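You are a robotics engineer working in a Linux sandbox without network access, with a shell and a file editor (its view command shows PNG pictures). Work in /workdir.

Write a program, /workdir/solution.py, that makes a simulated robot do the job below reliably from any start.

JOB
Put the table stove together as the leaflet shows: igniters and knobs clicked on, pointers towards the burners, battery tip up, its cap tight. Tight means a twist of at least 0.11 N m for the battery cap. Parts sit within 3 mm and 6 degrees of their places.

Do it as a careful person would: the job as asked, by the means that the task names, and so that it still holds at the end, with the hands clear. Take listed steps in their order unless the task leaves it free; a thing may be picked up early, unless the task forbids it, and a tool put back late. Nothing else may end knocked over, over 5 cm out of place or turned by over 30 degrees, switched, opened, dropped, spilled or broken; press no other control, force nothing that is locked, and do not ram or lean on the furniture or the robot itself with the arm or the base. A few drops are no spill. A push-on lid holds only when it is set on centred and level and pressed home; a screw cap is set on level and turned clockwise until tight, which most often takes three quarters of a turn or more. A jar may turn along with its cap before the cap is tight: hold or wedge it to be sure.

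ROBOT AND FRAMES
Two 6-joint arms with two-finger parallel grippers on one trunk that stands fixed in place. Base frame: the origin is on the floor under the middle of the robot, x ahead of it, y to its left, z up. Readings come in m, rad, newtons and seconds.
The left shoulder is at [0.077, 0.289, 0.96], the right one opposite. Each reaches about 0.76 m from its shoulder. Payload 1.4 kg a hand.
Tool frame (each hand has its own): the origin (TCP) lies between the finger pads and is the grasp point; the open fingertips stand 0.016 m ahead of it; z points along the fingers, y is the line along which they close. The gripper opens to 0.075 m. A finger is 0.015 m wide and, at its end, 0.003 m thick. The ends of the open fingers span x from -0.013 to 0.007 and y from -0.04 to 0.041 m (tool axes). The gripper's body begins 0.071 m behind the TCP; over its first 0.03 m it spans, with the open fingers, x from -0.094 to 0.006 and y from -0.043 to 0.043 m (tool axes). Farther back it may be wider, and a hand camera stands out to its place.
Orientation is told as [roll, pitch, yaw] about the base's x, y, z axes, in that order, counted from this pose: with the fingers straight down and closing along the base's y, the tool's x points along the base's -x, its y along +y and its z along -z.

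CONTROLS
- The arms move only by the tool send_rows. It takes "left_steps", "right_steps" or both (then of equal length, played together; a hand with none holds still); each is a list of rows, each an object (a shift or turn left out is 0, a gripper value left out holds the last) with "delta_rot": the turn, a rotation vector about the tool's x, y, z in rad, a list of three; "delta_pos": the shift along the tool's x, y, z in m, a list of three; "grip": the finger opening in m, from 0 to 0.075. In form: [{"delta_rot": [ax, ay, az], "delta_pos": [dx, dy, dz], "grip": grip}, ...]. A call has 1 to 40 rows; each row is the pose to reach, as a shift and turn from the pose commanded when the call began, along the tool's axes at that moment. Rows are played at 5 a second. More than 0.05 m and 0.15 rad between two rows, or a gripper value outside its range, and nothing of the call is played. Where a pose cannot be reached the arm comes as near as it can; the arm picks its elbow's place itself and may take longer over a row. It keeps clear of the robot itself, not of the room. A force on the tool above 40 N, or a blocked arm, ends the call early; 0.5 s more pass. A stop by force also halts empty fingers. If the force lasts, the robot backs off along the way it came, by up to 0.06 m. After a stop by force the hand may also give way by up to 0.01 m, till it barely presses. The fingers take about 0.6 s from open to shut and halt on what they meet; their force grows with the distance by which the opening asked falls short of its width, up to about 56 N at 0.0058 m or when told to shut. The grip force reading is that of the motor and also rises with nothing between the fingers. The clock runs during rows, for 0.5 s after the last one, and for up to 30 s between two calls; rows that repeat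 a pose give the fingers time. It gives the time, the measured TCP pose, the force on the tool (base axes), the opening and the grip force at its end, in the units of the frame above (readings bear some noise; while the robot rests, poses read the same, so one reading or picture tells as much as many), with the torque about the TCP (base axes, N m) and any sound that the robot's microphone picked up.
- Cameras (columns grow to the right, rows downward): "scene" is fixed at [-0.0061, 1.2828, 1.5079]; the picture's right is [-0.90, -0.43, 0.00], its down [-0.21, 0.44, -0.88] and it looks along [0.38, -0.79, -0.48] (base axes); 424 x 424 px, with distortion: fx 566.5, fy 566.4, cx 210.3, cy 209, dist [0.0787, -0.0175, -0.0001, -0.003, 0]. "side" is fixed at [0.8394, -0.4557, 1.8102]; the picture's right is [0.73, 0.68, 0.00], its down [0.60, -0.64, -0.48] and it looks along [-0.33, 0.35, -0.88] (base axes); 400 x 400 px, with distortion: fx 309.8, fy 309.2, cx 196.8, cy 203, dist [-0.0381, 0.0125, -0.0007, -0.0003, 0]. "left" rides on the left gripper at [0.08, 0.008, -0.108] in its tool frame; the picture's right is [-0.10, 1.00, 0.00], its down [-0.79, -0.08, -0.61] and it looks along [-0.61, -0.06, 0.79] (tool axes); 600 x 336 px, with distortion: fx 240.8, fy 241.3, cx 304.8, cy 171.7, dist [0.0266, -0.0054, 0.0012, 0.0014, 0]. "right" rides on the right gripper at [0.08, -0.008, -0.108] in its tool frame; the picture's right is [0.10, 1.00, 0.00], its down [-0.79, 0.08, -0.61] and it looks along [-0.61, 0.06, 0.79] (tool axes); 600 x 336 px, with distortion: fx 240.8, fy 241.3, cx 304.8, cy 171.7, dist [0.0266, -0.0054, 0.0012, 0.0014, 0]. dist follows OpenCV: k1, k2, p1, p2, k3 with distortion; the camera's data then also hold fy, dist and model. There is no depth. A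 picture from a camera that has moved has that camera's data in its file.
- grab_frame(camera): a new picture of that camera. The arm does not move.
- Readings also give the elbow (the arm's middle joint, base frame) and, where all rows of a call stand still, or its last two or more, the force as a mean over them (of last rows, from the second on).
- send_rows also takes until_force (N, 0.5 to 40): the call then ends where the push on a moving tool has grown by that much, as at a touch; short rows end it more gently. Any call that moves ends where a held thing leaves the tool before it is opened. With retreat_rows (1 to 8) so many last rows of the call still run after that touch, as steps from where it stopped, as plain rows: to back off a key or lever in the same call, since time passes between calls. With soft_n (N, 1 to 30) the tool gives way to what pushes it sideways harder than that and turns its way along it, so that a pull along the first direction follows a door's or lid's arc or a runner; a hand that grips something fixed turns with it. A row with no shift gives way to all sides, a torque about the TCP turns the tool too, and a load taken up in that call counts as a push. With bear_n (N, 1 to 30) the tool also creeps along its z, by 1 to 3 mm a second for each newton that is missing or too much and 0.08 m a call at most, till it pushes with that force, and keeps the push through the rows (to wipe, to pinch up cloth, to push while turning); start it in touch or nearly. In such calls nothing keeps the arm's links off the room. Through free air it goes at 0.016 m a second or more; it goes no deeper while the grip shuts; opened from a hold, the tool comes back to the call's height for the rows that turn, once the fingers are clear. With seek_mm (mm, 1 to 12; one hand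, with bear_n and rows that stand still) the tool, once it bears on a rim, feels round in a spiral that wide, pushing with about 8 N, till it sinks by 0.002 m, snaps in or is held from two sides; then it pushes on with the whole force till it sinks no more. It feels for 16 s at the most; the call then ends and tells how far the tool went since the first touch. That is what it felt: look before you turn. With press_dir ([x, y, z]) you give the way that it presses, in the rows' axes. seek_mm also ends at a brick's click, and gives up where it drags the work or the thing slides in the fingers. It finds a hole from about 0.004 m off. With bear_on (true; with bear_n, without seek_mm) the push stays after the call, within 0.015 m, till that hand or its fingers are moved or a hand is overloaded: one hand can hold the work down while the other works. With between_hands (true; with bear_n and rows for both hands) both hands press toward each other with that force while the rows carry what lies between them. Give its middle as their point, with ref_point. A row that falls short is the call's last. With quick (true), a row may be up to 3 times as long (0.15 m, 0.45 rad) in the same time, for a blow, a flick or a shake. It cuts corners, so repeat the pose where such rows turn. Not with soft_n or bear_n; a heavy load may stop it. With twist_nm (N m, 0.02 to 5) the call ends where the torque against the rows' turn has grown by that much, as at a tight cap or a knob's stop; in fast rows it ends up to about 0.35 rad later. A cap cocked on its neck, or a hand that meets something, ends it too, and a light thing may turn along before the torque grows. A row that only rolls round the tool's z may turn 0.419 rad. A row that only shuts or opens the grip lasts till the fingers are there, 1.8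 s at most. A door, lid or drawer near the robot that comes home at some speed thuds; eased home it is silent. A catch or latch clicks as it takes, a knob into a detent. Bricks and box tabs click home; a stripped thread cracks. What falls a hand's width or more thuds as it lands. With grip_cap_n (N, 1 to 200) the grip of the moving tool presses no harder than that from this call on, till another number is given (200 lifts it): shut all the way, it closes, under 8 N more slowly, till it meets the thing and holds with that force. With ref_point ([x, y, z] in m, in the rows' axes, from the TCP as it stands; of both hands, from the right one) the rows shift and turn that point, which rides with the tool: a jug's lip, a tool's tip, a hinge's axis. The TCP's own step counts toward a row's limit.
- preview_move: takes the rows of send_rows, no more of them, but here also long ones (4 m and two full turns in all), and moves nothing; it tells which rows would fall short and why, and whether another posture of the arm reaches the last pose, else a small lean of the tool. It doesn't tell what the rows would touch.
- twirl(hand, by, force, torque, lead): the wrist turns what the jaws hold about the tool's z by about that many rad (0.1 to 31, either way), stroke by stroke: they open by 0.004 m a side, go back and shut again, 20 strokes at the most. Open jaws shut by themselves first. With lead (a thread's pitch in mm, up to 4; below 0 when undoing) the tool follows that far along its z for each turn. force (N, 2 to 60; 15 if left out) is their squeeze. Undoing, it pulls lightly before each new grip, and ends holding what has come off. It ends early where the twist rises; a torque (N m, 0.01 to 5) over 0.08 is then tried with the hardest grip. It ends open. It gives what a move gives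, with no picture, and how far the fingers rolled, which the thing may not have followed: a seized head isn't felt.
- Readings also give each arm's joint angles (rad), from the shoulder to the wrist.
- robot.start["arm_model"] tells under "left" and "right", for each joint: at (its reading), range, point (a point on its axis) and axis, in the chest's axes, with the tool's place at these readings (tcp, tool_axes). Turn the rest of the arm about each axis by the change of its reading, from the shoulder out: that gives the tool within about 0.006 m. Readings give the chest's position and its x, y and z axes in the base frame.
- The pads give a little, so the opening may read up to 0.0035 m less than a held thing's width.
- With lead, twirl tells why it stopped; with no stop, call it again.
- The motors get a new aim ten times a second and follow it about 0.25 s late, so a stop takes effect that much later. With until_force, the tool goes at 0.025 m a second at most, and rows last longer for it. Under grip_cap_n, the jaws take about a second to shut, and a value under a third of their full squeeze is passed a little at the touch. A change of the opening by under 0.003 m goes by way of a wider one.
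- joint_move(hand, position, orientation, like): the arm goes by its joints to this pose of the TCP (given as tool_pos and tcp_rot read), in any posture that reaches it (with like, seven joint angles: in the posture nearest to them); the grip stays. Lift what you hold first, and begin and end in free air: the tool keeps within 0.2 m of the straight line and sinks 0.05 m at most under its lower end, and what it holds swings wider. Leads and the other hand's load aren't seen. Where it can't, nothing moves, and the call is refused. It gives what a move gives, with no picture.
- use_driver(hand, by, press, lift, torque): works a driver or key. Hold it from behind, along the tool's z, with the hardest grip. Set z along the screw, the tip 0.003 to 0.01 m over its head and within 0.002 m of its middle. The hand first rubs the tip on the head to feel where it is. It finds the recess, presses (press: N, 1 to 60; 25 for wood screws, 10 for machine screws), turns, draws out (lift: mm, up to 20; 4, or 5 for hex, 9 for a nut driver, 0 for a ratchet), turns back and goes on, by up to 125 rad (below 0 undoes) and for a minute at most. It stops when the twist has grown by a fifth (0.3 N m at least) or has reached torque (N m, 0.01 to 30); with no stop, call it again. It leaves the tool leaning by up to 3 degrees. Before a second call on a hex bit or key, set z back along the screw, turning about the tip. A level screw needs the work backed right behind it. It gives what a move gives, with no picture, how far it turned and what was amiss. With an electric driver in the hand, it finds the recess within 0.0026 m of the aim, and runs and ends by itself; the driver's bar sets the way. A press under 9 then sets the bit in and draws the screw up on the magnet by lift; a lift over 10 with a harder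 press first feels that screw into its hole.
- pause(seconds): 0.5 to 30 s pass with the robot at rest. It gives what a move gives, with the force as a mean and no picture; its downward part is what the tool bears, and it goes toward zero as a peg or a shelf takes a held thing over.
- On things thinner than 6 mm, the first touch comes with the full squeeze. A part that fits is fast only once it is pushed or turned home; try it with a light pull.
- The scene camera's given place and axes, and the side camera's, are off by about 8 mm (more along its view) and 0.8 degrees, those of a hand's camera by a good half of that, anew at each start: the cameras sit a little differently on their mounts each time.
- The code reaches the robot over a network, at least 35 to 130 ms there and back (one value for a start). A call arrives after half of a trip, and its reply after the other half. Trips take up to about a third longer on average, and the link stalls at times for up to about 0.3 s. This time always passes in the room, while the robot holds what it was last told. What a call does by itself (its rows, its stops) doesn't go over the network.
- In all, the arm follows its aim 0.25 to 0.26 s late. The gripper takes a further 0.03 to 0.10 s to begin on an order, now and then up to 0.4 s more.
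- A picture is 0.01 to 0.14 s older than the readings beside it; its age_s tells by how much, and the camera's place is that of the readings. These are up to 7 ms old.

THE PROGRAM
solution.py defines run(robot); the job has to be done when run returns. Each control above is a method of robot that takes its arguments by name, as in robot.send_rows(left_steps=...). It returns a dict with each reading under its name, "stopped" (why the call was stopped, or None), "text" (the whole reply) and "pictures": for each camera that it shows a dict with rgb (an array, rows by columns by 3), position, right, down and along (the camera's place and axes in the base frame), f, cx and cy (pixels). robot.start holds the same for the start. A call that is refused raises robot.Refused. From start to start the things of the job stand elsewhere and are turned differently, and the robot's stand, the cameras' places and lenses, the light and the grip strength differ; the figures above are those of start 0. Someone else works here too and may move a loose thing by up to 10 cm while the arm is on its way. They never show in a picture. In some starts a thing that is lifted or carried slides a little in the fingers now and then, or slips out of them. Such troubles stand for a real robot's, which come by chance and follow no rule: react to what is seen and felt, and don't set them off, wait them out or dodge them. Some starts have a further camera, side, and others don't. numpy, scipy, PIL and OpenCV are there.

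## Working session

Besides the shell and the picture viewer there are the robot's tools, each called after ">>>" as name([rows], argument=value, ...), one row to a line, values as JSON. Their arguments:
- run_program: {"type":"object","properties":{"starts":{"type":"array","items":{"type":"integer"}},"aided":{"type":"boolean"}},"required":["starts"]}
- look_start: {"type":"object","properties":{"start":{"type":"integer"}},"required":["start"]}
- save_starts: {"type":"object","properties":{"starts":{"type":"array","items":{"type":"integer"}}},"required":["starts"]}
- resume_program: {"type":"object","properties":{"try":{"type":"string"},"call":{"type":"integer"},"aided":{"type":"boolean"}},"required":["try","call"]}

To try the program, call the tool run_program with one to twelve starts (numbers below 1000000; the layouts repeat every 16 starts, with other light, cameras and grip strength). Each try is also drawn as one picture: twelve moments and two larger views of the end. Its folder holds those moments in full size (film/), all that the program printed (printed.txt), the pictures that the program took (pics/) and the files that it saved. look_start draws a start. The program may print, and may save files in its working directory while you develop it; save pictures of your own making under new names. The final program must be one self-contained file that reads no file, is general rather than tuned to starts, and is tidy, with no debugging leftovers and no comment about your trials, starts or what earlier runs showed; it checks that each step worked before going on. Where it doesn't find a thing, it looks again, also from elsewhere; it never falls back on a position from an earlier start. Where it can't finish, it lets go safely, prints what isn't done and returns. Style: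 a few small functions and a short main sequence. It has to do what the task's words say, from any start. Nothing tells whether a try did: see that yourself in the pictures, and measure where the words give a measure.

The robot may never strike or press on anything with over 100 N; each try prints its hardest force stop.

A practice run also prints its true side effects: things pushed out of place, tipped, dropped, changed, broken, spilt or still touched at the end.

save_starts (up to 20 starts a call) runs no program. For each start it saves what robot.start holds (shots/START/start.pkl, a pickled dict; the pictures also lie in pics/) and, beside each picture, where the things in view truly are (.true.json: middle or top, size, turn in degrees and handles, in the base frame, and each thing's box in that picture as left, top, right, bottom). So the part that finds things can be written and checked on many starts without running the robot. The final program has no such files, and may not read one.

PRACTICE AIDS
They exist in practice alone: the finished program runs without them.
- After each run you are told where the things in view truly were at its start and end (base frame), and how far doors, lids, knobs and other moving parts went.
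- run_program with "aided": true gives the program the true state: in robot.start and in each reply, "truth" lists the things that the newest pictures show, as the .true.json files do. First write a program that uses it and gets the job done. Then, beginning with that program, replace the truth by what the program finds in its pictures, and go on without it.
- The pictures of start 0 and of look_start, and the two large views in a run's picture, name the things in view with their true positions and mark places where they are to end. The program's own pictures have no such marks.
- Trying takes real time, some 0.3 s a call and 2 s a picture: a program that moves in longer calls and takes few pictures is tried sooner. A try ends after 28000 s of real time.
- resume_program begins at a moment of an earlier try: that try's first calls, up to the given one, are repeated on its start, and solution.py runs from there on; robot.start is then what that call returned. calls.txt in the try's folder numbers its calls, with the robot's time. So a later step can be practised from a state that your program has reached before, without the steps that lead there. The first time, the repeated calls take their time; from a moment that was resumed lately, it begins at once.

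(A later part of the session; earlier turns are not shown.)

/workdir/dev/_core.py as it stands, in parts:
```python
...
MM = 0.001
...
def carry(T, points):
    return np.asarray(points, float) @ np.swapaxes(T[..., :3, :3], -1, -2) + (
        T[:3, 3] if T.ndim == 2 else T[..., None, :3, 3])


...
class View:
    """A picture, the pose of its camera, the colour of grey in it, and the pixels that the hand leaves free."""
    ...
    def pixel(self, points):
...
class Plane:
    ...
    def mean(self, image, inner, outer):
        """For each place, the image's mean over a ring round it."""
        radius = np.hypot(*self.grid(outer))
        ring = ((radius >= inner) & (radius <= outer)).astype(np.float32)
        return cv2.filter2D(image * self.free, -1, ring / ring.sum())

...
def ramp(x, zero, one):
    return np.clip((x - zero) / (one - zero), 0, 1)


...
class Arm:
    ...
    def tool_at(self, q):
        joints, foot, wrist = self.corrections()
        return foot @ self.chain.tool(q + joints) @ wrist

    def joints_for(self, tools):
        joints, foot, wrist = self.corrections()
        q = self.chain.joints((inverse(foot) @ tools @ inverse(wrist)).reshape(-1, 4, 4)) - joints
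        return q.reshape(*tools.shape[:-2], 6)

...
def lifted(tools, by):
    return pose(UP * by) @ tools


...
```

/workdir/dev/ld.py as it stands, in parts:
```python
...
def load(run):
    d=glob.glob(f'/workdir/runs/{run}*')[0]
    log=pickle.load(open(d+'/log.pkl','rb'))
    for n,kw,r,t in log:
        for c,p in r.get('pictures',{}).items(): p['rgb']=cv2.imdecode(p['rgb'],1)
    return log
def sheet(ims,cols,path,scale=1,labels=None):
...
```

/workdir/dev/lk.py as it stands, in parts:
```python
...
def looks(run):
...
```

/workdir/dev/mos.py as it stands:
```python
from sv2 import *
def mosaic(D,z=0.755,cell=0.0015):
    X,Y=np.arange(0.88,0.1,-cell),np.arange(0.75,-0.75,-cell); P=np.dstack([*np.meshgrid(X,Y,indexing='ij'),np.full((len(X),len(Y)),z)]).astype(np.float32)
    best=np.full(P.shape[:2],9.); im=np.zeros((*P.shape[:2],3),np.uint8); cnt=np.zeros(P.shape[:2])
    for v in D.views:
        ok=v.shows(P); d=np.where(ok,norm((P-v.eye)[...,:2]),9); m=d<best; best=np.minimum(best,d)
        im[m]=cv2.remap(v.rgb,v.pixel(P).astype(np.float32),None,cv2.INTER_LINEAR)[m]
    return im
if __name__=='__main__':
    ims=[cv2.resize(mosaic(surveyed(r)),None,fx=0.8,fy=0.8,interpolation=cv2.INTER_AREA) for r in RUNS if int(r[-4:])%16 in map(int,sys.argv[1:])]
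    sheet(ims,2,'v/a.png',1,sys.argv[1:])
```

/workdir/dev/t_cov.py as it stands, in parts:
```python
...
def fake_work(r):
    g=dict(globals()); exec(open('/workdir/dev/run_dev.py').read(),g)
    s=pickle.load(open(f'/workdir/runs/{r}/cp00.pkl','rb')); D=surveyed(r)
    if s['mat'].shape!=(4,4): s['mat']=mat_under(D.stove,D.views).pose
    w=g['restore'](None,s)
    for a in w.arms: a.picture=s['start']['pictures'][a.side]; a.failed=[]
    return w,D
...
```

```bash
cd /workdir; cat dev/t_ig5.py; echo ------; cat dev/t_ig3.py; echo -----; cat dev/t_ig4.py; echo ----; cat dev/t_cov.py; echo ----; cat dev/plan_test.py; cat dev/ed.py dev/build.py; ls dev dev/cache
```

```text
from dv import *
C=sum((pickle.load(open('dev/cache/ig4_%d.pkl'%i,'rb')) for i in(0,1)),[]); C=[c for c in C if c['rows']]
def pin(v,T):
    light=np.log1p(v.rgb.mean(-1,dtype=np.float32)); size=v.lens['f']*MM/norm(v.eye-T[:3,3])
    a=cv2.GaussianBlur(light,(0,0),0.4*size); dip=cv2.morphologyEx(a,cv2.MORPH_BLACKHAT,cv2.getStructuringElement(cv2.MORPH_ELLIPSE,(int(4.5*size)|1,)*2))
    dip=dip-cv2.GaussianBlur(dip,(0,0),3*size)
    return v.at(dip,v.pixel(carry(T,lattice((-1.5,1.5,3),(-1.5,1.5,3),(22,25,3))))).max()
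def inner(v,T):
    P=v.pixel(carry(T,lattice((-3,3,3),(-3,3,3),(4,17,6)))); c=v.at(v.rgb,P)/v.grey; l=c.mean(1); size=v.lens['f']*MM/norm(v.eye-T[:3,3])
    return np.std(np.log(l+.05)),np.percentile(np.hypot(c[:,0]-c[:,1],c[:,1]-c[:,2])/(l+.05),75),np.log(l.max()/l.min())
for c in C:
    F=[]
    for lens,cam,grey,T,s,p,e in c['rows']: v=View(lens,cam,grey); F.append([s,p,e,pin(v,T),*inner(v,T)])
    c['F']=np.array(F)
if __name__=='__main__':
  for close in(1,0):
    for true in(1,0):
        for lying in(0,1):
            S=[c for c in C if c['close']==close and c['true']==true and c['lying']==lying and (true or c['score']>.28 and c['d']>.03)]
            if S: print('close' if close else 'far','TRUE' if true else 'false','lying' if lying else 'up',len(S),*['%.2f/%.2f/%.2f'%tuple(x) for x in np.percentile([[c['score'],*c['F'].mean(0)] for c in S],(10,50,90),axis=0).T])
------
"""igniter scores in close views: true against false"""
from t_cov import *
import re
def pairs(r):
    f=f'/workdir/dev/cache/pairs_{r}.pkl'
    if not os.path.exists(f):
        A=looks(r); out=[]; k=None; lines=open(f'/workdir/runs/{r}/trace.txt').read().split('\n'); seen=set()
        for i,l in enumerate(lines):
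            m=re.match(r'(\d+) == (\d+)',l)
            if m: k=int(m[2])
            m=re.match(r'(\d+) +inspect (\w+) .* at (\S+) (\S+) (\S+) tilt (\d+)',l)
            if m and k in(2,3) and m[1] not in seen:
                seen.add(m[1]); nxt=next((x for x in lines[i+1:] if 'picked' in x or 'TROUBLE' in x or ' search' in x),''); true='picked' in nxt and m[2]=='True' and float(nxt.split()[-1])<12
                ks=[j for j in A if j<=int(m[1]) and A[j].meta][-2:]
                out.append((int(m[1]),true,np.array([float(x) for x in m.group(3,4,5)])*MM,int(m[6]),[(A[j].pic,A[j].meta,A[j].things) for j in ks]))
        pickle.dump(out[:12],open(f,'wb'))
    for k,true,p,tilt,V in pickle.load(open(f,'rb')):
        views=[]
        for pic,meta,things in V: L=Look(pic); L.meta=meta; views.append(L.view)
        yield k,true,p,tilt,views,[Part(KK[n],T,None) for n,T in things if n not in('stove','igniter')]
if __name__=='__main__':
    ims=[];lab=[];TR=[];FA=[]
    for r in [r for r in RUNS if r[:3] in('014','017')][int(sys.argv[1])::int(sys.argv[2])]:
        w,D=fake_work(r)
        for k,true,p,tilt,V,parts in pairs(r):
            w.loose=parts; th=w.hiding(); C=candidates(IGNITER,V,[likely_places(v,[IGNITER],MAT_Z-.003,w.possible) for v in V],th,spread(1,.3),[])
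            known=[t['p'] for t in D.truth if t['name']=='igniter']+[x[2]+UP*.012*(x[3]<45) for x in pairs(r) if x[1]]
            if true: TR.append(max([(c.score,c,V,r,k) for c in C if norm((c.middle-p)[:2])<.02],key=lambda x:x[0],default=(0,None,V,r,k)))
            FA+=[(c.score,c,V,r,k) for c in C if min(norm(c.middle-q) for q in known)>.025]
    TR.sort(key=lambda x:x[0]); FA.sort(key=lambda x:-x[0]); print('true',*['%.2f'%x[0] for x in TR]); print('false',*['%.2f'%x[0] for x in FA[:16]])
    for s,c,V,r,k in [x for x in TR if x[1]][:5]+FA[:10]:
        for v,sc in zip(V,[*c.scores,0]): ims.append(zoom(v,[c],150,margin=1.0)); lab.append('%s:%d %.2f'%(r[-2:],k,s))
    sheet(ims,10,'v/a%s.png'%sys.argv[1],1,lab)
-----
from t_ig3 import *
from t_ig2 import SEC
out=[]
for r in [r for r in RUNS if r[:3] in('014','016','017')][int(sys.argv[1])::int(sys.argv[2])]:
    w,D=fake_work(r); L=int(r[-4:])%16; p2=np.array([*SEC[L],757])*MM
    known=[t['p'] for t in D.truth if t['name']=='igniter']+[p2,carry(D.M,p2)]+[x[2]+UP*.012*(x[3]<45) for x in pairs(r) if x[1]]
    def add(C,V,th,close):
        for c in C:
            if c.score<.15: continue
            d=min(norm(c.middle-q) for q in known); rows=[]
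            for v in sorted([v for v in V if c.shown(v,th)>.6],key=lambda v:norm(v.eye-c.middle))[:4]:
                f=c.match(v,th,spread(1,.3) if close else spread(2,.5)); T=nudged(c.pose,f.step,c.middle); m=v.pixel(c.middle); o=np.round(m-40)
                lens={**{k:x for k,x in v.lens.items() if k!='rgb'},'cx':v.lens['cx']-o[0],'cy':v.lens['cy']-o[1],'rgb':cv2.getRectSubPix(v.rgb,(81,81),tuple(o+40))}
                rows.append((lens,v.camera,v.grey,T,f.support,c.painted(v,T,th),c.has_ends(v,T)))
            out.append(dict(run=r,true=d<.02,d=d,close=close,score=c.score,lying=c.lying,rows=rows,at=carry(inverse(w.mat.pose),c.middle)))
    for k,true,p,tilt,V,parts in pairs(r):
        w.loose=parts; th=w.hiding(); add(candidates(IGNITER,V,[likely_places(v,[IGNITER],MAT_Z-.003,w.possible) for v in V],th,spread(1,.3),[]),V,th,True)
    if r>'016':
        w.loose=[Part(KK[d['name']],d['pose'],None) for d in D.loose if d['name']!='igniter']; th=w.hiding(); tr=[]; pl=[likely_places(v,[IGNITER],MAT_Z-.003,w.possible) for v in D.views]
        add(sum((candidates(IGNITER,D.views,pl,th,spread(2,.5),tr) for _ in range(2)),[]),D.views,th,False)
pickle.dump(out,open('dev/cache/ig4_%s.pkl'%sys.argv[1],'wb'))
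----
from mos import *
import run_dev
def fake_work(r):
    g=dict(globals()); exec(open('/workdir/dev/run_dev.py').read(),g)
    s=pickle.load(open(f'/workdir/runs/{r}/cp00.pkl','rb')); D=surveyed(r)
    if s['mat'].shape!=(4,4): s['mat']=mat_under(D.stove,D.views).pose
    w=g['restore'](None,s)
    for a in w.arms: a.picture=s['start']['pictures'][a.side]; a.failed=[]
    return w,D
if __name__=='__main__':
  for r in (RUNS[0],RUNS[1],RUNS[9]):
    w,D=fake_work(r); w.loose=[]; w.furniture=[placed(Shape(bars=[((170, -900, 700), (900, 900, 815))])),w.furniture[2]]
    places = carry(w.mat.pose, lattice((-240, 240, 19), (-630, 630, 48), (12, 12, 1)))
    places[STOVE.distance(carry(inverse(w.stove.pose), places)) < 0, 2] = PLATE_Z + 0.025
    t=time.time(); C=covering_views(w.arms,places,w.stove,w.things(),w.rng); print(len(C),'%.1fs'%(time.time()-t))
    tot=0
    for a,q in C:
        a.q=q; v=a.view(OPEN); tot=tot+visible(v,places,[w.stove])*(norm(places-v.eye)<0.37)
    print('\n'.join(''.join(str(min(int(x),9)) for x in row[::-1]) for row in tot.reshape(48,19).T[::-2]))
----
from t_cov import *
from t_find import check
BY={int(r[-4:])%16:r for r in RUNS if r[:3] in('014','016')}
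def stocked(L):
    r=BY[L]; w,D=fake_work(r); f=f'/workdir/dev/cache/st_{r}.pkl'; w.loose=[]
    if not os.path.exists(f):
        P=find_parts([k for k in LEAFLET for _ in k.seats],D.views,w.hiding(),w.possible); check(D,P,L)
        for p in P: squared_up(p)
        pickle.dump([(p.kind.name,p.pose,p.cov,p.score) for p in P],open(f,'wb'))
    for n,T,c,s in pickle.load(open(f,'rb')): w.loose.append(Part(KK[n],T,c)); w.loose[-1].score=s
    return w,D
def dry(w,L):
    out=[]; t0=time.time()
    for k in LEAFLET:
        for seat in k.seats:
            c=[p for p in w.loose if p.kind is k]; S=w.stove.pose@seat; txt=''
            if not c: w.fitted.append(Part(k,S,spread(1,1))); out.append('none'); continue
            p=min(c,key=lambda p:norm(p.middle-S[:3,3]))
            try:
                for _ in range(4):
                    leg=w.plan(p,S); p.pose=leg.target; txt+='%s%.0f'%(leg.arm.side[0].upper(),leg.cost)
                    if leg.last: break
            except Trouble: txt+='XX'
            p.pose=S; w.loose.remove(p); w.fitted.append(p); out.append(txt)
    try: a,g,ang=stroke_for(w.arms,p,w.things(p)); out.append('%s%.0f'%(a.side[0],ang/DEG))
    except Trouble: out.append('xx')
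    print('L%d'%L,'%.0fs'%(time.time()-t0),*out,flush=True)
if __name__=='__main__':
    for L in map(int,sys.argv[1:]): dry(stocked(L)[0],L)
def edit(f,*pairs):
    """pairs: (old,new) or ((start,end),new): replaces from start up to (not including) end"""
    f='/workdir/'+f; s=open(f).read()
    for a,b in pairs:
        if isinstance(a,tuple):
            assert s.count(a[0])==1,(f,a,s.count(a[0])); i=s.index(a[0]); j=s.index(a[1],i+1) if a[1] else len(s); s=s[:i]+b+s[j:]
        else:
            assert s.count(a)==1,(f,a,s.count(a)); s=s.replace(a,b)
    open(f,'w').write(s)
import glob,sys
def core(upto='99'):
    return ''.join(open(f).read() for f in sorted(glob.glob('/workdir/src/*.py')) if f.split('/')[-1][:2]<=upto)
if __name__=='__main__':
    extra=''.join('\n'+open(f).read() for f in sys.argv[1:])
    open('/workdir/solution.py','w').write(core()+extra)
    compile(open('/workdir/solution.py').read(),'solution.py','exec')
dev:
007_start35.pkl
007_start54.pkl
_core.py
a1.py
a2.py
a3.py
a4.py
a5.py
ba.py
ba2.py
base.py
body.npy
body.py
body2.py
build.py
cache
cal2.pkl
cal2.py
cal3.py
cal_data.pkl
calib0.py
calib1.py
cfg.json
col.py
crop.py
det.py
det16.pkl
det17.pkl
det18.pkl
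det19.pkl
det20.pkl
det21.pkl
det22.pkl
det23.pkl
det24.pkl
det25.pkl
det26.pkl
det27.pkl
detall.sh
dv.py
ed.py
exp1.py
fake.py
fing.py
held.py
igt.py
jt.py
kin.py
ld.py
lk.py
logw.py
mos.py
obs.pkl
parts_ba.py
parts_ba2.py
plan_test.py
play.py
rc.py
rd.py
reach.py
run_dev.py
run_exp1.py
run_rep.py
run_survey.py
sh.py
shp.py
sm.py
stops.py
stove_ba.py
stove_fits.pkl
stove_fits2.pkl
sv.py
sv2.py
t.py
t1.py
t2.py
t3.py
t4.py
t5.py
t_cov.py
t_f.py
t_find.py
t_ig.py
t_ig2.py
t_ig3.py
t_ig4.py
t_ig5.py
t_kn.py
t_kn2.py
t_lf.py
t_lf2.py
t_mat.py
t_miss.py
t_sp.py
t_w.py
t_why.py
t_why2.py
tr.sh
vis0.py
x1.py
x2.py
x3.py
x4.py

dev/cache:
014_start1008.pkl
014_start1009.pkl
014_start1010.pkl
014_start1011.pkl
014_start1012.pkl
014_start1013.pkl
014_start1014.pkl
014_start1015.pkl
014_start1016.pkl
014_start1018.pkl
014_start1021.pkl
016_start1025.pkl
016_start1027.pkl
016_start1029.pkl
016_start1032.pkl
016_start1033.pkl
016_start1035.pkl
016_start1036.pkl
016_start1038.pkl
016_start1039.pkl
017_start1040.pkl
017_start1042.pkl
017_start1053.pkl
017_start1055.pkl
close_igniter_014.pkl
close_knob_014.pkl
ig4_0.pkl
ig4_1.pkl
ig_014_start1008.pkl
ig_014_start1009.pkl
ig_014_start1010.pkl
ig_014_start1011.pkl
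ig_014_start1012.pkl
ig_014_start1013.pkl
ig_014_start1014.pkl
ig_014_start1015.pkl
ig_014_start1016.pkl
ig_014_start1018.pkl
ig_014_start1021.pkl
ig_016_start1025.pkl
ig_016_start1027.pkl
ig_016_start1029.pkl
ig_016_start1032.pkl
ig_016_start1033.pkl
ig_016_start1035.pkl
ig_016_start1036.pkl
ig_016_start1038.pkl
ig_016_start1039.pkl
oth_014_start1008.pkl
oth_014_start1009.pkl
oth_014_start1010.pkl
oth_014_start1011.pkl
oth_014_start1012.pkl
oth_014_start1013.pkl
oth_014_start1014.pkl
oth_014_start1015.pkl
oth_014_start1016.pkl
oth_014_start1018.pkl
oth_014_start1021.pkl
oth_016_start1025.pkl
oth_016_start1027.pkl
oth_016_start1029.pkl
oth_016_start1032.pkl
oth_016_start1033.pkl
oth_016_start1035.pkl
oth_016_start1036.pkl
oth_016_start1038.pkl
oth_016_start1039.pkl
pairs_014_start1008.pkl
pairs_014_start1009.pkl
pairs_014_start1010.pkl
pairs_014_start1011.pkl
pairs_014_start1012.pkl
pairs_014_start1013.pkl
pairs_014_start1014.pkl
pairs_014_start1015.pkl
pairs_014_start1016.pkl
pairs_014_start1018.pkl
pairs_014_start1021.pkl
pairs_016_start1025.pkl
pairs_016_start1027.pkl
pairs_016_start1029.pkl
pairs_016_start1032.pkl
pairs_016_start1033.pkl
pairs_016_start1035.pkl
pairs_016_start1036.pkl
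pairs_016_start1038.pkl
pairs_016_start1039.pkl
pairs_017_start1040.pkl
pairs_017_start1042.pkl
pairs_017_start1053.pkl
pairs_017_start1055.pkl
st_014_start1008.pkl
st_014_start1010.pkl
st_014_start1012.pkl
st_014_start1014.pkl
st_014_start1015.pkl
st_014_start1021.pkl
st_016_start1025.pkl
st_016_start1027.pkl
st_016_start1029.pkl
st_016_start1032.pkl
st_016_start1033.pkl
st_016_start1035.pkl
st_016_start1036.pkl
st_016_start1038.pkl
st_016_start1039.pkl
```

```bash
cd /workdir; python dev/sm.py 017; cat dev/sm.py dev/tr.sh dev/lk.py
```

```text
## 1040 L0 stock 18 ['1093 END cpu 270']
   7 ok has been moved x2
   11 ok has been moved x2
   16 FAIL arm was stopped on its way x6, no grasp brings it to its place, has been moved x2, sitsF, insF x3
## 1042 L2 stock 18 ['1181 END cpu 641']
   3 FAIL has been moved x6, arm was stopped: stopped in row  x2, no grasp brings it to its place x3, insF x9, leg
   4 ok arm was stopped on its way
   6 ok grasp missed it
   10 ok arm was stopped on its way x2
   16 ok insF, leg
## 1053 L13 stock 18 ['1566 END cpu 1202']
   1 ok no grasp brings it to its place x2, insF
   2 ok insF x4
   3 FAIL no grasp brings it to its place x7, was not found x3, has been moved x2, insF x40, leg
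## 1055 L15 stock 18 ['725 END cpu 157']
import sys,glob,re,collections
for d in sorted(glob.glob('/workdir/runs/%s*/trace.txt'%sys.argv[1])):
    s=int(d.split('start')[1].split('/')[0]); L=open(d).read().split('\n'); parts=collections.OrderedDict(); k=None; stock=''
    for l in L:
        m=re.match(r'(\d+) == (\d+)',l)
        if m: k=int(m[2]); parts[k]=[l]
        elif k is not None: parts[k].append(l)
        elif ' stock ' in l: stock=l.split()[2]
    print('##',s,'L%d'%(s%16),'stock',stock,[l for l in L if 'END' in l])
    for k,ls in parts.items():
        tr=[re.sub(r'^\d+ TROUBLE \w+ (the |it )?','',l)[:int(sys.argv[2]) if len(sys.argv)>2 else 32] for l in ls if 'TROUBLE' in l and ' fit_part' not in l and ' go ' not in l or 'TROUBLE go' in l]
        tr+=['sitsF' for l in ls if 'sits False' in l]+['EXC '+l[-80:] for l in ls if 'Error' in l]+['insF' for l in ls if 'inspect False' in l]+['leg' for l in ls if re.search('plan .* False',l)][:1]
        if tr: print('  ',k,'FAIL' if any('FAILED' in l for l in ls) else 'ok',', '.join('%s x%d'%x if x[1]>1 else x[0] for x in collections.Counter(tr).items()))
#!/bin/bash
# RUN K [exclude pattern] [max lines]
sed -n "/== $2 /,/== $(($2+1)) /p" /workdir/runs/$1/trace.txt | grep -v "${3:-  stove\|  appr\|  recheck}" | sed 's/  */ /g' | cut -c1-130 | head -${4:-45}
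from dv import *
K={k.name:k.shape for k in LEAFLET}; K['stove']=STOVE
class Look:
    def __init__(s,pic): s.pic=pic; s.things=[]; s.tag=None; s.meta=None
    @property
    def view(s):
        pic={**s.pic,'rgb':cv2.imdecode(s.pic['rgb'],1)}
        if s.meta is None: return View(pic,camera_pose(pic))
        side,cam,tool,gap,grey=s.meta; v=View(pic,cam,grey); mask_hand(v,tool,gap); v.side,v.tool,v.gap=side,tool,gap; return v
def rawlog(run): return pickle.load(open(glob.glob(f'/workdir/runs/{run}*')[0]+'/log.pkl','rb'))
def looks(run):
    out={}; k=0
    for n,kw,r,t in rawlog(run)[1:]:
        if n=='base': k=kw
        elif n!='note':
            k+=1
            if n=='grab_frame': kp=k; out[k]=Look(list(r['pictures'].values())[0])
        elif kw[0]=='look':
            L=out[kp]; L.meta=kw[1:6]; things,L.tag=kw[6:8]
            L.things=[(a,T) for a,T in L.things if not(len(things)==1 and a==things[0][0] and norm(T[:3,3]-things[0][1][:3,3])<0.02)]+things
    return out
def crop(L,size=300,half=75,dots=True,at=(0,0,0.012)):
    v=L.view; k=size/2/half; c=v.pixel(carry(v.tool,at)) if hasattr(v,'tool') else np.array([305,205.])
    im=cv2.warpAffine(v.rgb,np.array([[-k,0,size/2+k*c[0]],[0,-k,size/2+k*c[1]]]),(size,size),flags=cv2.INTER_CUBIC)
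    if dots and L.things:
        for u in size/2-k*(v.pixel(edges_in(v,[Th(K[a],T) for a,T in L.things]).points)-c): cv2.circle(im,tuple(np.round(u*16).astype(int)),13,(255,0,255),-1,cv2.LINE_AA,4)
    return im
if __name__=='__main__':
    ims=[];lab=[]; half=int(os.environ.get('H',100)); size=int(os.environ.get('S',400))
    for spec in sys.argv[1:]:
        run,ks=spec.split(':'); A=looks(run)
        for r in ks.split(','):
            lo,hi=(r.split('-')*2)[:2]
            for k in A:
                if int(lo)<=k<=int(hi):
                    ims.append(crop(A[k],size,half,not os.environ.get('RAW')) if half else overlay(A[k].view,[Th(K[a],T) for a,T in A[k].things if not os.environ.get('RAW')],1)[::-1,::-1]); lab.append(k)
    sheet(ims,min(len(ims),1600//size if half else 3),'v/a.png',1,lab)
```

```bash
cd /workdir; dev/tr.sh 017_start1040 14; dev/tr.sh 017_start1040 15; dev/tr.sh 017_start1040 16 "" 60; cat dev/stops.py; ls runs/017_start1040 | head -30; python - <<'E'
import pickle
s=pickle.load(open('/workdir/runs/017_start1040/cp00.pkl','rb'))['start']
print(s['arm_model']['left']['range'])
E
```

```text
643 == 14 knob cpu 126
643 plan left 0.9 True
648 inspect True 0.46 moved 4.3 1.0 -0.6 at 359.5 316.6 745.2 tilt 22
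648 plan left 2.8 True
657 picked left z 743.5 pitch 10 gap 32.8
659 load 0.70 sur 0.9 step -0.2 0.2 0.3 at -1.6 -2.5 36.4 tilt 1.2 gap 32.8 yaw 1.4
661 load 0.70 sur 0.9 step -0.2 0.2 0.2 at 2.1 -1.1 28.1 tilt 0.8 gap 32.8 yaw 0.1
664 load 0.71 sur 0.7 step -0.2 0.2 0.2 at 1.0 -0.2 15.0 tilt 0.5 gap 32.8 yaw -0.1
667 send {'bear_n': 3} t1454 F 0.0 -2.8 6.0 Mz 0.06 []
668 load 0.70 sur 0.8 step -0.2 0.2 0.1 at 0.0 -0.1 6.6 tilt 0.2 gap 32.8 yaw -0.1
670 send {'bear_n': 8, 'seek_mm': 5} t1462 F -0.9 -0.9 1.8 Mz -0.11 stopped in row 8 (left hand): it sank and bears again, or is h
671 load 0.66 sur 1.0 step -0.3 0.0 0.0 at -1.3 -1.0 -3.1 tilt 2.4 gap 32.7 yaw -1.3
674 == 15 knob cpu 132
674 == 15 knob cpu 132
674 plan right 1.3 True
679 inspect True 0.53 moved 2.2 1.0 -2.2 at 540.6 -292.9 745.5 tilt 0
679 plan right 2.7 True
690 picked right z 744.3 pitch 10 gap 32.2
692 load 0.58 sur 1.1 step 0.1 0.3 0.3 at -5.1 1.7 26.9 tilt 3.4 gap 32.2 yaw -0.3
694 load 0.57 sur 0.9 step 0.1 0.3 0.3 at -1.2 2.1 30.6 tilt 0.9 gap 32.2 yaw 0.2
699 load 0.58 sur 1.0 step 0.2 0.2 0.3 at -0.8 -0.9 16.0 tilt 0.6 gap 32.2 yaw 0.0
702 send {'bear_n': 3} t1533 F -0.1 0.4 6.6 Mz -0.07 []
703 load 0.58 sur 0.9 step 0.3 0.2 0.3 at -2.4 -1.7 7.9 tilt 0.9 gap 32.2 yaw 0.5
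705 ease 1.4 -0.9 2.6
705 send {'bear_n': 8, 'seek_mm': 5} t1552 F -6.1 -6.1 6.5 Mz 0.03 went 0.1 0.3 -0.6
706 load 0.54 sur 0.8 step 0.2 0.3 0.2 at -0.6 0.0 7.6 tilt 5.0 gap 32.2 yaw 0.1
708 load 0.56 sur 0.8 step 0.1 0.3 0.2 at 2.5 1.5 26.1 tilt 5.2 gap 32.2 yaw 0.1
710 load 0.58 sur 0.9 step 0.1 0.3 0.3 at 0.6 0.2 27.5 tilt 0.7 gap 32.2 yaw -0.0
715 load 0.55 sur 1.0 step 0.1 0.2 0.3 at 0.8 0.1 17.6 tilt 0.2 gap 32.2 yaw -0.0
718 send {'bear_n': 3} t1575 F 1.1 -0.2 2.8 Mz -0.09 []
719 load 0.62 sur 1.0 step -0.0 0.2 0.3 at 1.5 0.9 -0.2 tilt 0.4 gap 32.2 yaw 0.2
720 send t1578 F 2.6 2.4 5.9 Mz 0.04 snap []
720 push -0.0 -0.0 -8.0 F 2.6 2.4 5.9 moved -0.2 2.0 -3.7 snap
723 == 16 battery cpu 137
723 == 16 battery cpu 137
723 plan left 6.5 True
728 inspect True 0.58 moved 1.0 -1.0 1.5 at 352.7 9.2 748.3 tilt 89
728 plan right 5.0 True
730 send t1612 F 0.0 0.5 1.7 Mz 0.06 row 18 (row 18: the arm would meet the robot's body; short by 0.041 m and 0.105 rad) []
730 TROUBLE go the arm was stopped on its way
730 TROUBLE pick the arm was stopped on its way
730 plan left 5.1 True
735 inspect True 0.60 moved 0.5 0.3 -0.2 at 353.2 9.5 748.1 tilt 89
735 plan left 5.3 True
736 send t1638 F 1.8 -4.0 -2.5 Mz 0.00 row 8 (row 8: the arm would meet the robot's body; short by 0.01 m and 0.087 rad) []
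736 TROUBLE go the arm was stopped on its way
736 TROUBLE pick the arm was stopped on its way
736 plan left 9.2 True
740 inspect True 0.60 moved -0.1 1.4 0.1 at 353.2 11.0 748.2 tilt 89
740 plan left 9.1 True
741 send t1653 F 1.9 -3.3 -1.1 Mz 0.01 row 7 (row 7: the arm would meet the robot's body; short by 0.005 m and 0.052 rad) []
741 TROUBLE go the arm was stopped on its way
741 TROUBLE pick the arm was stopped on its way
741 plan right 9.9 True
746 inspect True 0.61 moved 0.7 2.7 -2.2 at 353.9 13.8 746.0 tilt 89
746 plan right 9.3 True
756 picked right z 744.1 pitch 70 gap 12.8
759 load 0.79 sur 0.8 step -0.1 0.4 -0.6 at -4.9 -6.8 73.1 tilt 0.8 gap 12.8
763 load 0.85 sur 0.9 step 0.9 2.5 0.1 at -0.5 3.4 63.4 tilt 3.2 gap 12.8 SLID
768 load 0.81 sur 0.3 step -0.1 -0.0 -0.1 at 0.3 -0.2 50.2 tilt 0.1 gap 12.8
771 ease 0.3 0.4 2.1
771 send {'bear_n': 3} t1728 F -2.3 -0.4 5.5 Mz -0.06 []
772 load 0.81 sur 0.4 step -0.3 -0.3 -0.3 at 9.2 8.8 45.9 tilt 3.3 gap 12.8 UNSURE
774 ease 1.0 0.0 3.2
774 send {'bear_n': 8, 'seek_mm': 5} t1749 F 2.2 1.9 6.5 Mz -0.06 went -3.2 -4.9 -1.5
775 load 0.08 sur 0.3 step -0.2 0.0 0.1 at 26.2 13.5 31.0 tilt 16.4 gap 12.8 UNSURE
778 load 0.85 sur 0.4 step -0.1 0.3 0.3 at 27.6 16.9 61.4 tilt 16.3 gap 12.8
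781 load 0.87 sur 0.4 step 0.1 0.4 0.1 at -3.1 1.1 63.3 tilt 0.6 gap 12.8
784 load 0.81 sur 0.2 step -0.1 -0.1 -0.1 at 0.4 -1.1 51.5 tilt 0.5 gap 12.8
787 send {'bear_n': 3} t1772 F 0.1 -0.6 6.4 Mz -0.07 []
788 load 0.80 sur 0.3 step -0.3 -0.1 -0.2 at 10.2 6.4 45.6 tilt 3.6 gap 12.8 UNSURE
790 ease 0.9 -0.1 3.4
790 send {'bear_n': 8, 'seek_mm': 5} t1793 F 2.8 2.9 6.3 Mz -0.05 went -2.6 -2.9 -1.5
791 load 0.02 sur 0.1 step -0.1 -0.0 0.1 at 27.1 13.7 31.4 tilt 16.8 gap 12.8 UNSURE
793 load 0.84 sur 0.6 step -0.1 0.3 0.3 at 27.7 14.7 61.4 tilt 17.8 gap 12.8
795 load 0.81 sur 0.5 step -0.1 0.4 0.1 at 1.3 2.0 63.3 tilt 0.5 gap 12.8
797 load 0.77 sur 0.3 step -0.2 0.1 -0.1 at -0.1 -1.1 49.9 tilt 0.7 gap 12.8
800 send {'bear_n': 3} t1809 F 0.6 2.1 3.5 Mz 0.01 []
801 load 0.31 sur 0.2 step -0.2 0.0 0.0 at 2.8 5.8 18.6 tilt 1.9 gap 12.8 UNSURE
803 ease 3.3 -3.5 3.3
803 send {'bear_n': 8, 'seek_mm': 5} t1829 F 2.9 -6.6 11.6 Mz 0.73 went -2.7 -0.7 -1.8
804 load 0.01 sur 0.1 step 0.1 -0.0 0.1 at 9.9 11.3 10.0 tilt 15.1 gap 12.9 UNSURE
807 sits False 0.00 0.0 0.0 0.0 tilt 0.0 yaw 0.0
807 plan left 5.6 True
812 inspect False 0.61 moved 0.0 0.0 0.0 at 485.1 44.0 782.0 tilt 15
818 search 3 False False
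867 search 24 True 0.28 732.1 -438.2 810.1
867 plan right 17.2 True
871 inspect False 0.28 moved 0.0 0.0 0.0 at 731.1 -413.7 810.9 tilt 92
921 search 24 True 0.30 749.8 -425.7 814.0
921 TROUBLE plan no grasp brings it to its place
925 inspect False 0.30 moved 0.0 0.0 0.0 at 727.3 -417.1 809.7 tilt 80
974 search 24 True 0.36 718.7 -427.7 816.9
974 plan right 2.0 True
from lk import *
for d in sorted(glob.glob('/workdir/runs/%s*/log.pkl'%sys.argv[1])):
    k=0; seen=set()
    for n,kw,r,t in pickle.load(open(d,'rb'))[1:]:
        if n=='base': k=kw
        elif n!='note':
            k+=1; s=r.get('stopped') or next((r[x] for x in r if 'out of reach' in x),None)
            if s and not any(w in s for w in('it sank','torque grew','snapped','click')):
                side='left' if 'left_steps' in kw or kw.get('hand')=='left' else 'right'; key=s[20:60]
                print(d.split('/')[-2][-4:],k,side,np.array(r[side+'_tool_pos']).round(3).tolist(),np.degrees(r[side+'_tcp_rot']).round().astype(int).tolist(),s[:230] if key not in seen else s[:20]); seen.add(key)
calls.txt
cp00.pkl
cp01.pkl
cp02.pkl
cp03.pkl
cp04.pkl
cp05.pkl
cp06.pkl
cp07.pkl
cp08.pkl
cp09.pkl
cp10.pkl
cp11.pkl
cp12.pkl
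cp13.pkl
cp14.pkl
cp15.pkl
cp16.pkl
cp17.pkl
cp18.pkl
film
film.png
log.pkl
pics
printed.txt
solution.py
trace.txt
[[-2.58309, 3.01942], [-1.53589, 2.05949], [0.0, 0.0], [0.03491, 3.05433], [-1.53589, 1.53589], [0.03491, 3.10669], [-2.05949, 2.05949]]
```

```bash
cd /workdir/dev; cat > t_ig6.py <<'E'
from t_ig5 import *
for close in(1,0):
    print('close',close)
    T=sorted([c for c in C if c['close']==close and c['true']],key=lambda c:c['score']); Fa=[c for c in C if c['close']==close and not c['true'] and c['d']>.03]
    def sc(c,lo=.02,hi=.12,fl=0.):
        F=c['F']; return c['score']*np.mean(fl+(1-fl)*ramp(F[:,3],lo,hi))
    print(' true ',*['%.2f%s'%(sc(c),'L'*c['lying']) for c in sorted(T,key=sc)[:30]],'n',len(T))
    print(' false',*['%.2f%s(%d,%d)'%(sc(c),'L'*c['lying'],*c['at'][:2]/MM) for c in sorted(Fa,key=sc)[::-1][:22]],'n',len(Fa))
E
cd ..; python dev/t_ig6.py
```

```text
close 1Traceback (most recent call last):
  File "/workdir/dev/t_ig6.py", line 7, in <module>
    print(' true ',*['%.2f%s'%(sc(c),'L'*c['lying']) for c in sorted(T,key=sc)[:30]],'n',len(T))
                                     ~~~^~~~~~~~~~~
TypeError: can't multiply sequence by non-int of type 'numpy.bool'
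```

```bash
cd /workdir; sed -i "s/'L'\*c\['lying'\]/'L'*int(c['lying'])/g" dev/t_ig6.py; python dev/t_ig6.py; cat > dev/x5.py <<'E'
from t_cov import *
w,D=fake_work('017_start1040'); A=looks('017_start1040')
for k in (664,699,768,797,120,150,300):
    k=max(j for j in A if j<=k and A[j].meta); side,cam,tool,gap,grey=A[k].meta; arm=w.arms[side=='right']; q=arm.joints_for(tool); up=arm.joints_for(lifted(tool,.01))-q
    print(k,side,q.round(2),'up',(up*1e3).round(),'back moves',((arm.tool_at(q+arm.BACK_OFF)-tool)[:3,3]*1e3).round(1))
E
python dev/x5.py; python dev/stops.py 017 | cut -c1-170
```

```text
close 1
 true  0.00L 0.01 0.02 0.02 0.05 0.05 0.09 0.09 0.10 0.11 0.16L 0.17 0.20L 0.20L 0.23L 0.24 0.28L 0.30 0.34 0.36 0.36 0.38 0.40L 0.41 0.41L 0.43L 0.43L 0.43 0.43 0.44L n 51
 false 0.52L(74,-456) 0.31L(-169,390) 0.31(-127,-62) 0.29(188,83) 0.26L(195,-134) 0.24L(-26,352) 0.23L(196,-124) 0.21L(205,-155) 0.21(196,-156) 0.20(194,-160) 0.19(-183,-266) 0.19(-8,338) 0.19L(191,123) 0.18(-8,336) 0.18(190,124) 0.18L(-170,388) 0.17(-166,400) 0.16(-275,317) 0.16(187,35) 0.16L(193,-61) 0.15L(-178,-106) 0.14(197,188) n 153
close 0
 true  0.08 0.09 0.10 0.21L 0.21L 0.22 0.27 0.34 0.35 0.40 0.41L 0.43 0.47 0.47 0.48 0.49 0.50 0.51 0.53 0.56 0.60 0.60 0.62 0.62 0.64 0.64 0.65 0.71 n 28
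 false 0.28L(-173,346) 0.26L(-171,247) 0.21L(-175,268) 0.19L(-172,182) 0.18L(-173,244) 0.17L(196,-156) 0.17(122,424) 0.16L(201,-143) 0.16L(-4,513) 0.15L(204,-61) 0.14L(180,-138) 0.12L(179,-144) 0.11L(105,437) 0.10(160,436) 0.08(142,487) 0.08(223,18) 0.08(199,-75) 0.07L(146,-177) 0.06L(-169,-393) 0.06L(169,-437) 0.05(-181,-359) 0.04(196,137) n 65
664 left [ 0.52  0.78  1.33  1.05  1.69 -1.85] up [ -0. -11. -22.  33.  -0.  -0.] back moves [-1.6  0.5 14.7]
699 right [0.53 0.88 1.08 0.92 1.58 0.  ] up [ -0.  -5. -30.  36.  -0.  -0.] back moves [-2.8 -0.  14. ]
768 right [ 0.56  0.5   2.1  -0.66  1.14 -0.23] up [ -0. -27. -10.  37.  -0.  -0.] back moves [1.1 2.8 9.2]
797 right [ 0.57  0.5   2.1  -0.64  1.16 -0.24] up [ -0. -27. -10.  37.  -0.  -0.] back moves [1.  2.8 9.3]
118 right [0.23 1.08 0.8  1.2  1.21 1.54] up [  0.  -1. -37.  38.  -0.   0.] back moves [-2.6  0.6 12.6]
150 right [0.25 1.1  0.82 1.14 1.23 1.47] up [  0.  -5. -31.  35.  -0.   0.] back moves [-2.   0.8 12.7]
299 right [ 0.46  1.04  0.77  0.89  1.55 -0.08] up [ -0.   4. -46.  43.  -0.  -0.] back moves [-3.8  0.3 14.5]
1040 730 right [0.324, -0.001, 0.806] [1, -56, -5] row 18 (row 18: the arm would meet the robot's body; short by 0.041 m and 0.105 rad)
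1040 736 left [0.321, 0.008, 0.775] [1, -44, -2] row 8 (row 8: the arm would meet the robot's body; short by 0.01 m and 0.087 rad)
1040 741 left [0.322, 0.01, 0.792] [0, -44, -1] row 7 (row 7: the ar
1042 245 right [0.466, -0.107, 0.867] [3, 4, -60] stopped in row 8 (right hand): the force on the tool passed its limit at 40 N (the readings are from after the stop); th
1042 274 right [0.436, -0.152, 0.821] [-7, -2, 106] stopped in row 2 (ri
1042 487 left [0.28, 0.421, 0.766] [-1, 23, -92] stopped in row 1 (left hand): the force on the tool passed its limit at 53 N (the readings are from after the stop); the 
1042 556 left [0.403, 0.331, 0.798] [-1, -16, 45] stopped in row 10 (left hand): the held thing left the tool; the commanded pose is now the measured one
1042 715 left [0.516, 0.373, 0.984] [-3, -18, 36] stopped in row 10 (l
```

```bash
cd /workdir; cat > dev/t_ig7.py <<'E'
from t_ig5 import *
def sc(c,lo=.02,hi=.12,fl=0.): F=c['F']; return c['score']*np.mean(fl+(1-fl)*ramp(F[:,3],lo,hi))
T=sorted([c for c in C if c['close'] and c['true']],key=sc)[:14]; Fa=sorted([c for c in C if c['close'] and not c['true'] and c['d']>.03],key=sc)[::-1][:10]
ims=[];lab=[]
for c in T+Fa:
    for i,(lens,cam,grey,P,s,p,e) in enumerate((c['rows']*2)[:2]):
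        v=View(lens,cam,grey); im=cv2.resize(v.rgb,(130,130),interpolation=cv2.INTER_CUBIC)
        for u in v.pixel(carry(P,[[0,0,0],[0,0,.025]])): cv2.circle(im,tuple(np.int32((u+.5)*130/81)),1,(255,0,255),-1)
        ims.append(im[::-1,::-1].copy()); lab.append('%s %.2f'%(c['run'][-2:],c['score']) if i==0 else '%.2f %.2f'%tuple((c['F'][:,3].tolist()*2)[:2]))
sheet(ims,12,'v/a.png',1,lab)
E
python dev/t_ig7.py
```

```text
(no output)
```

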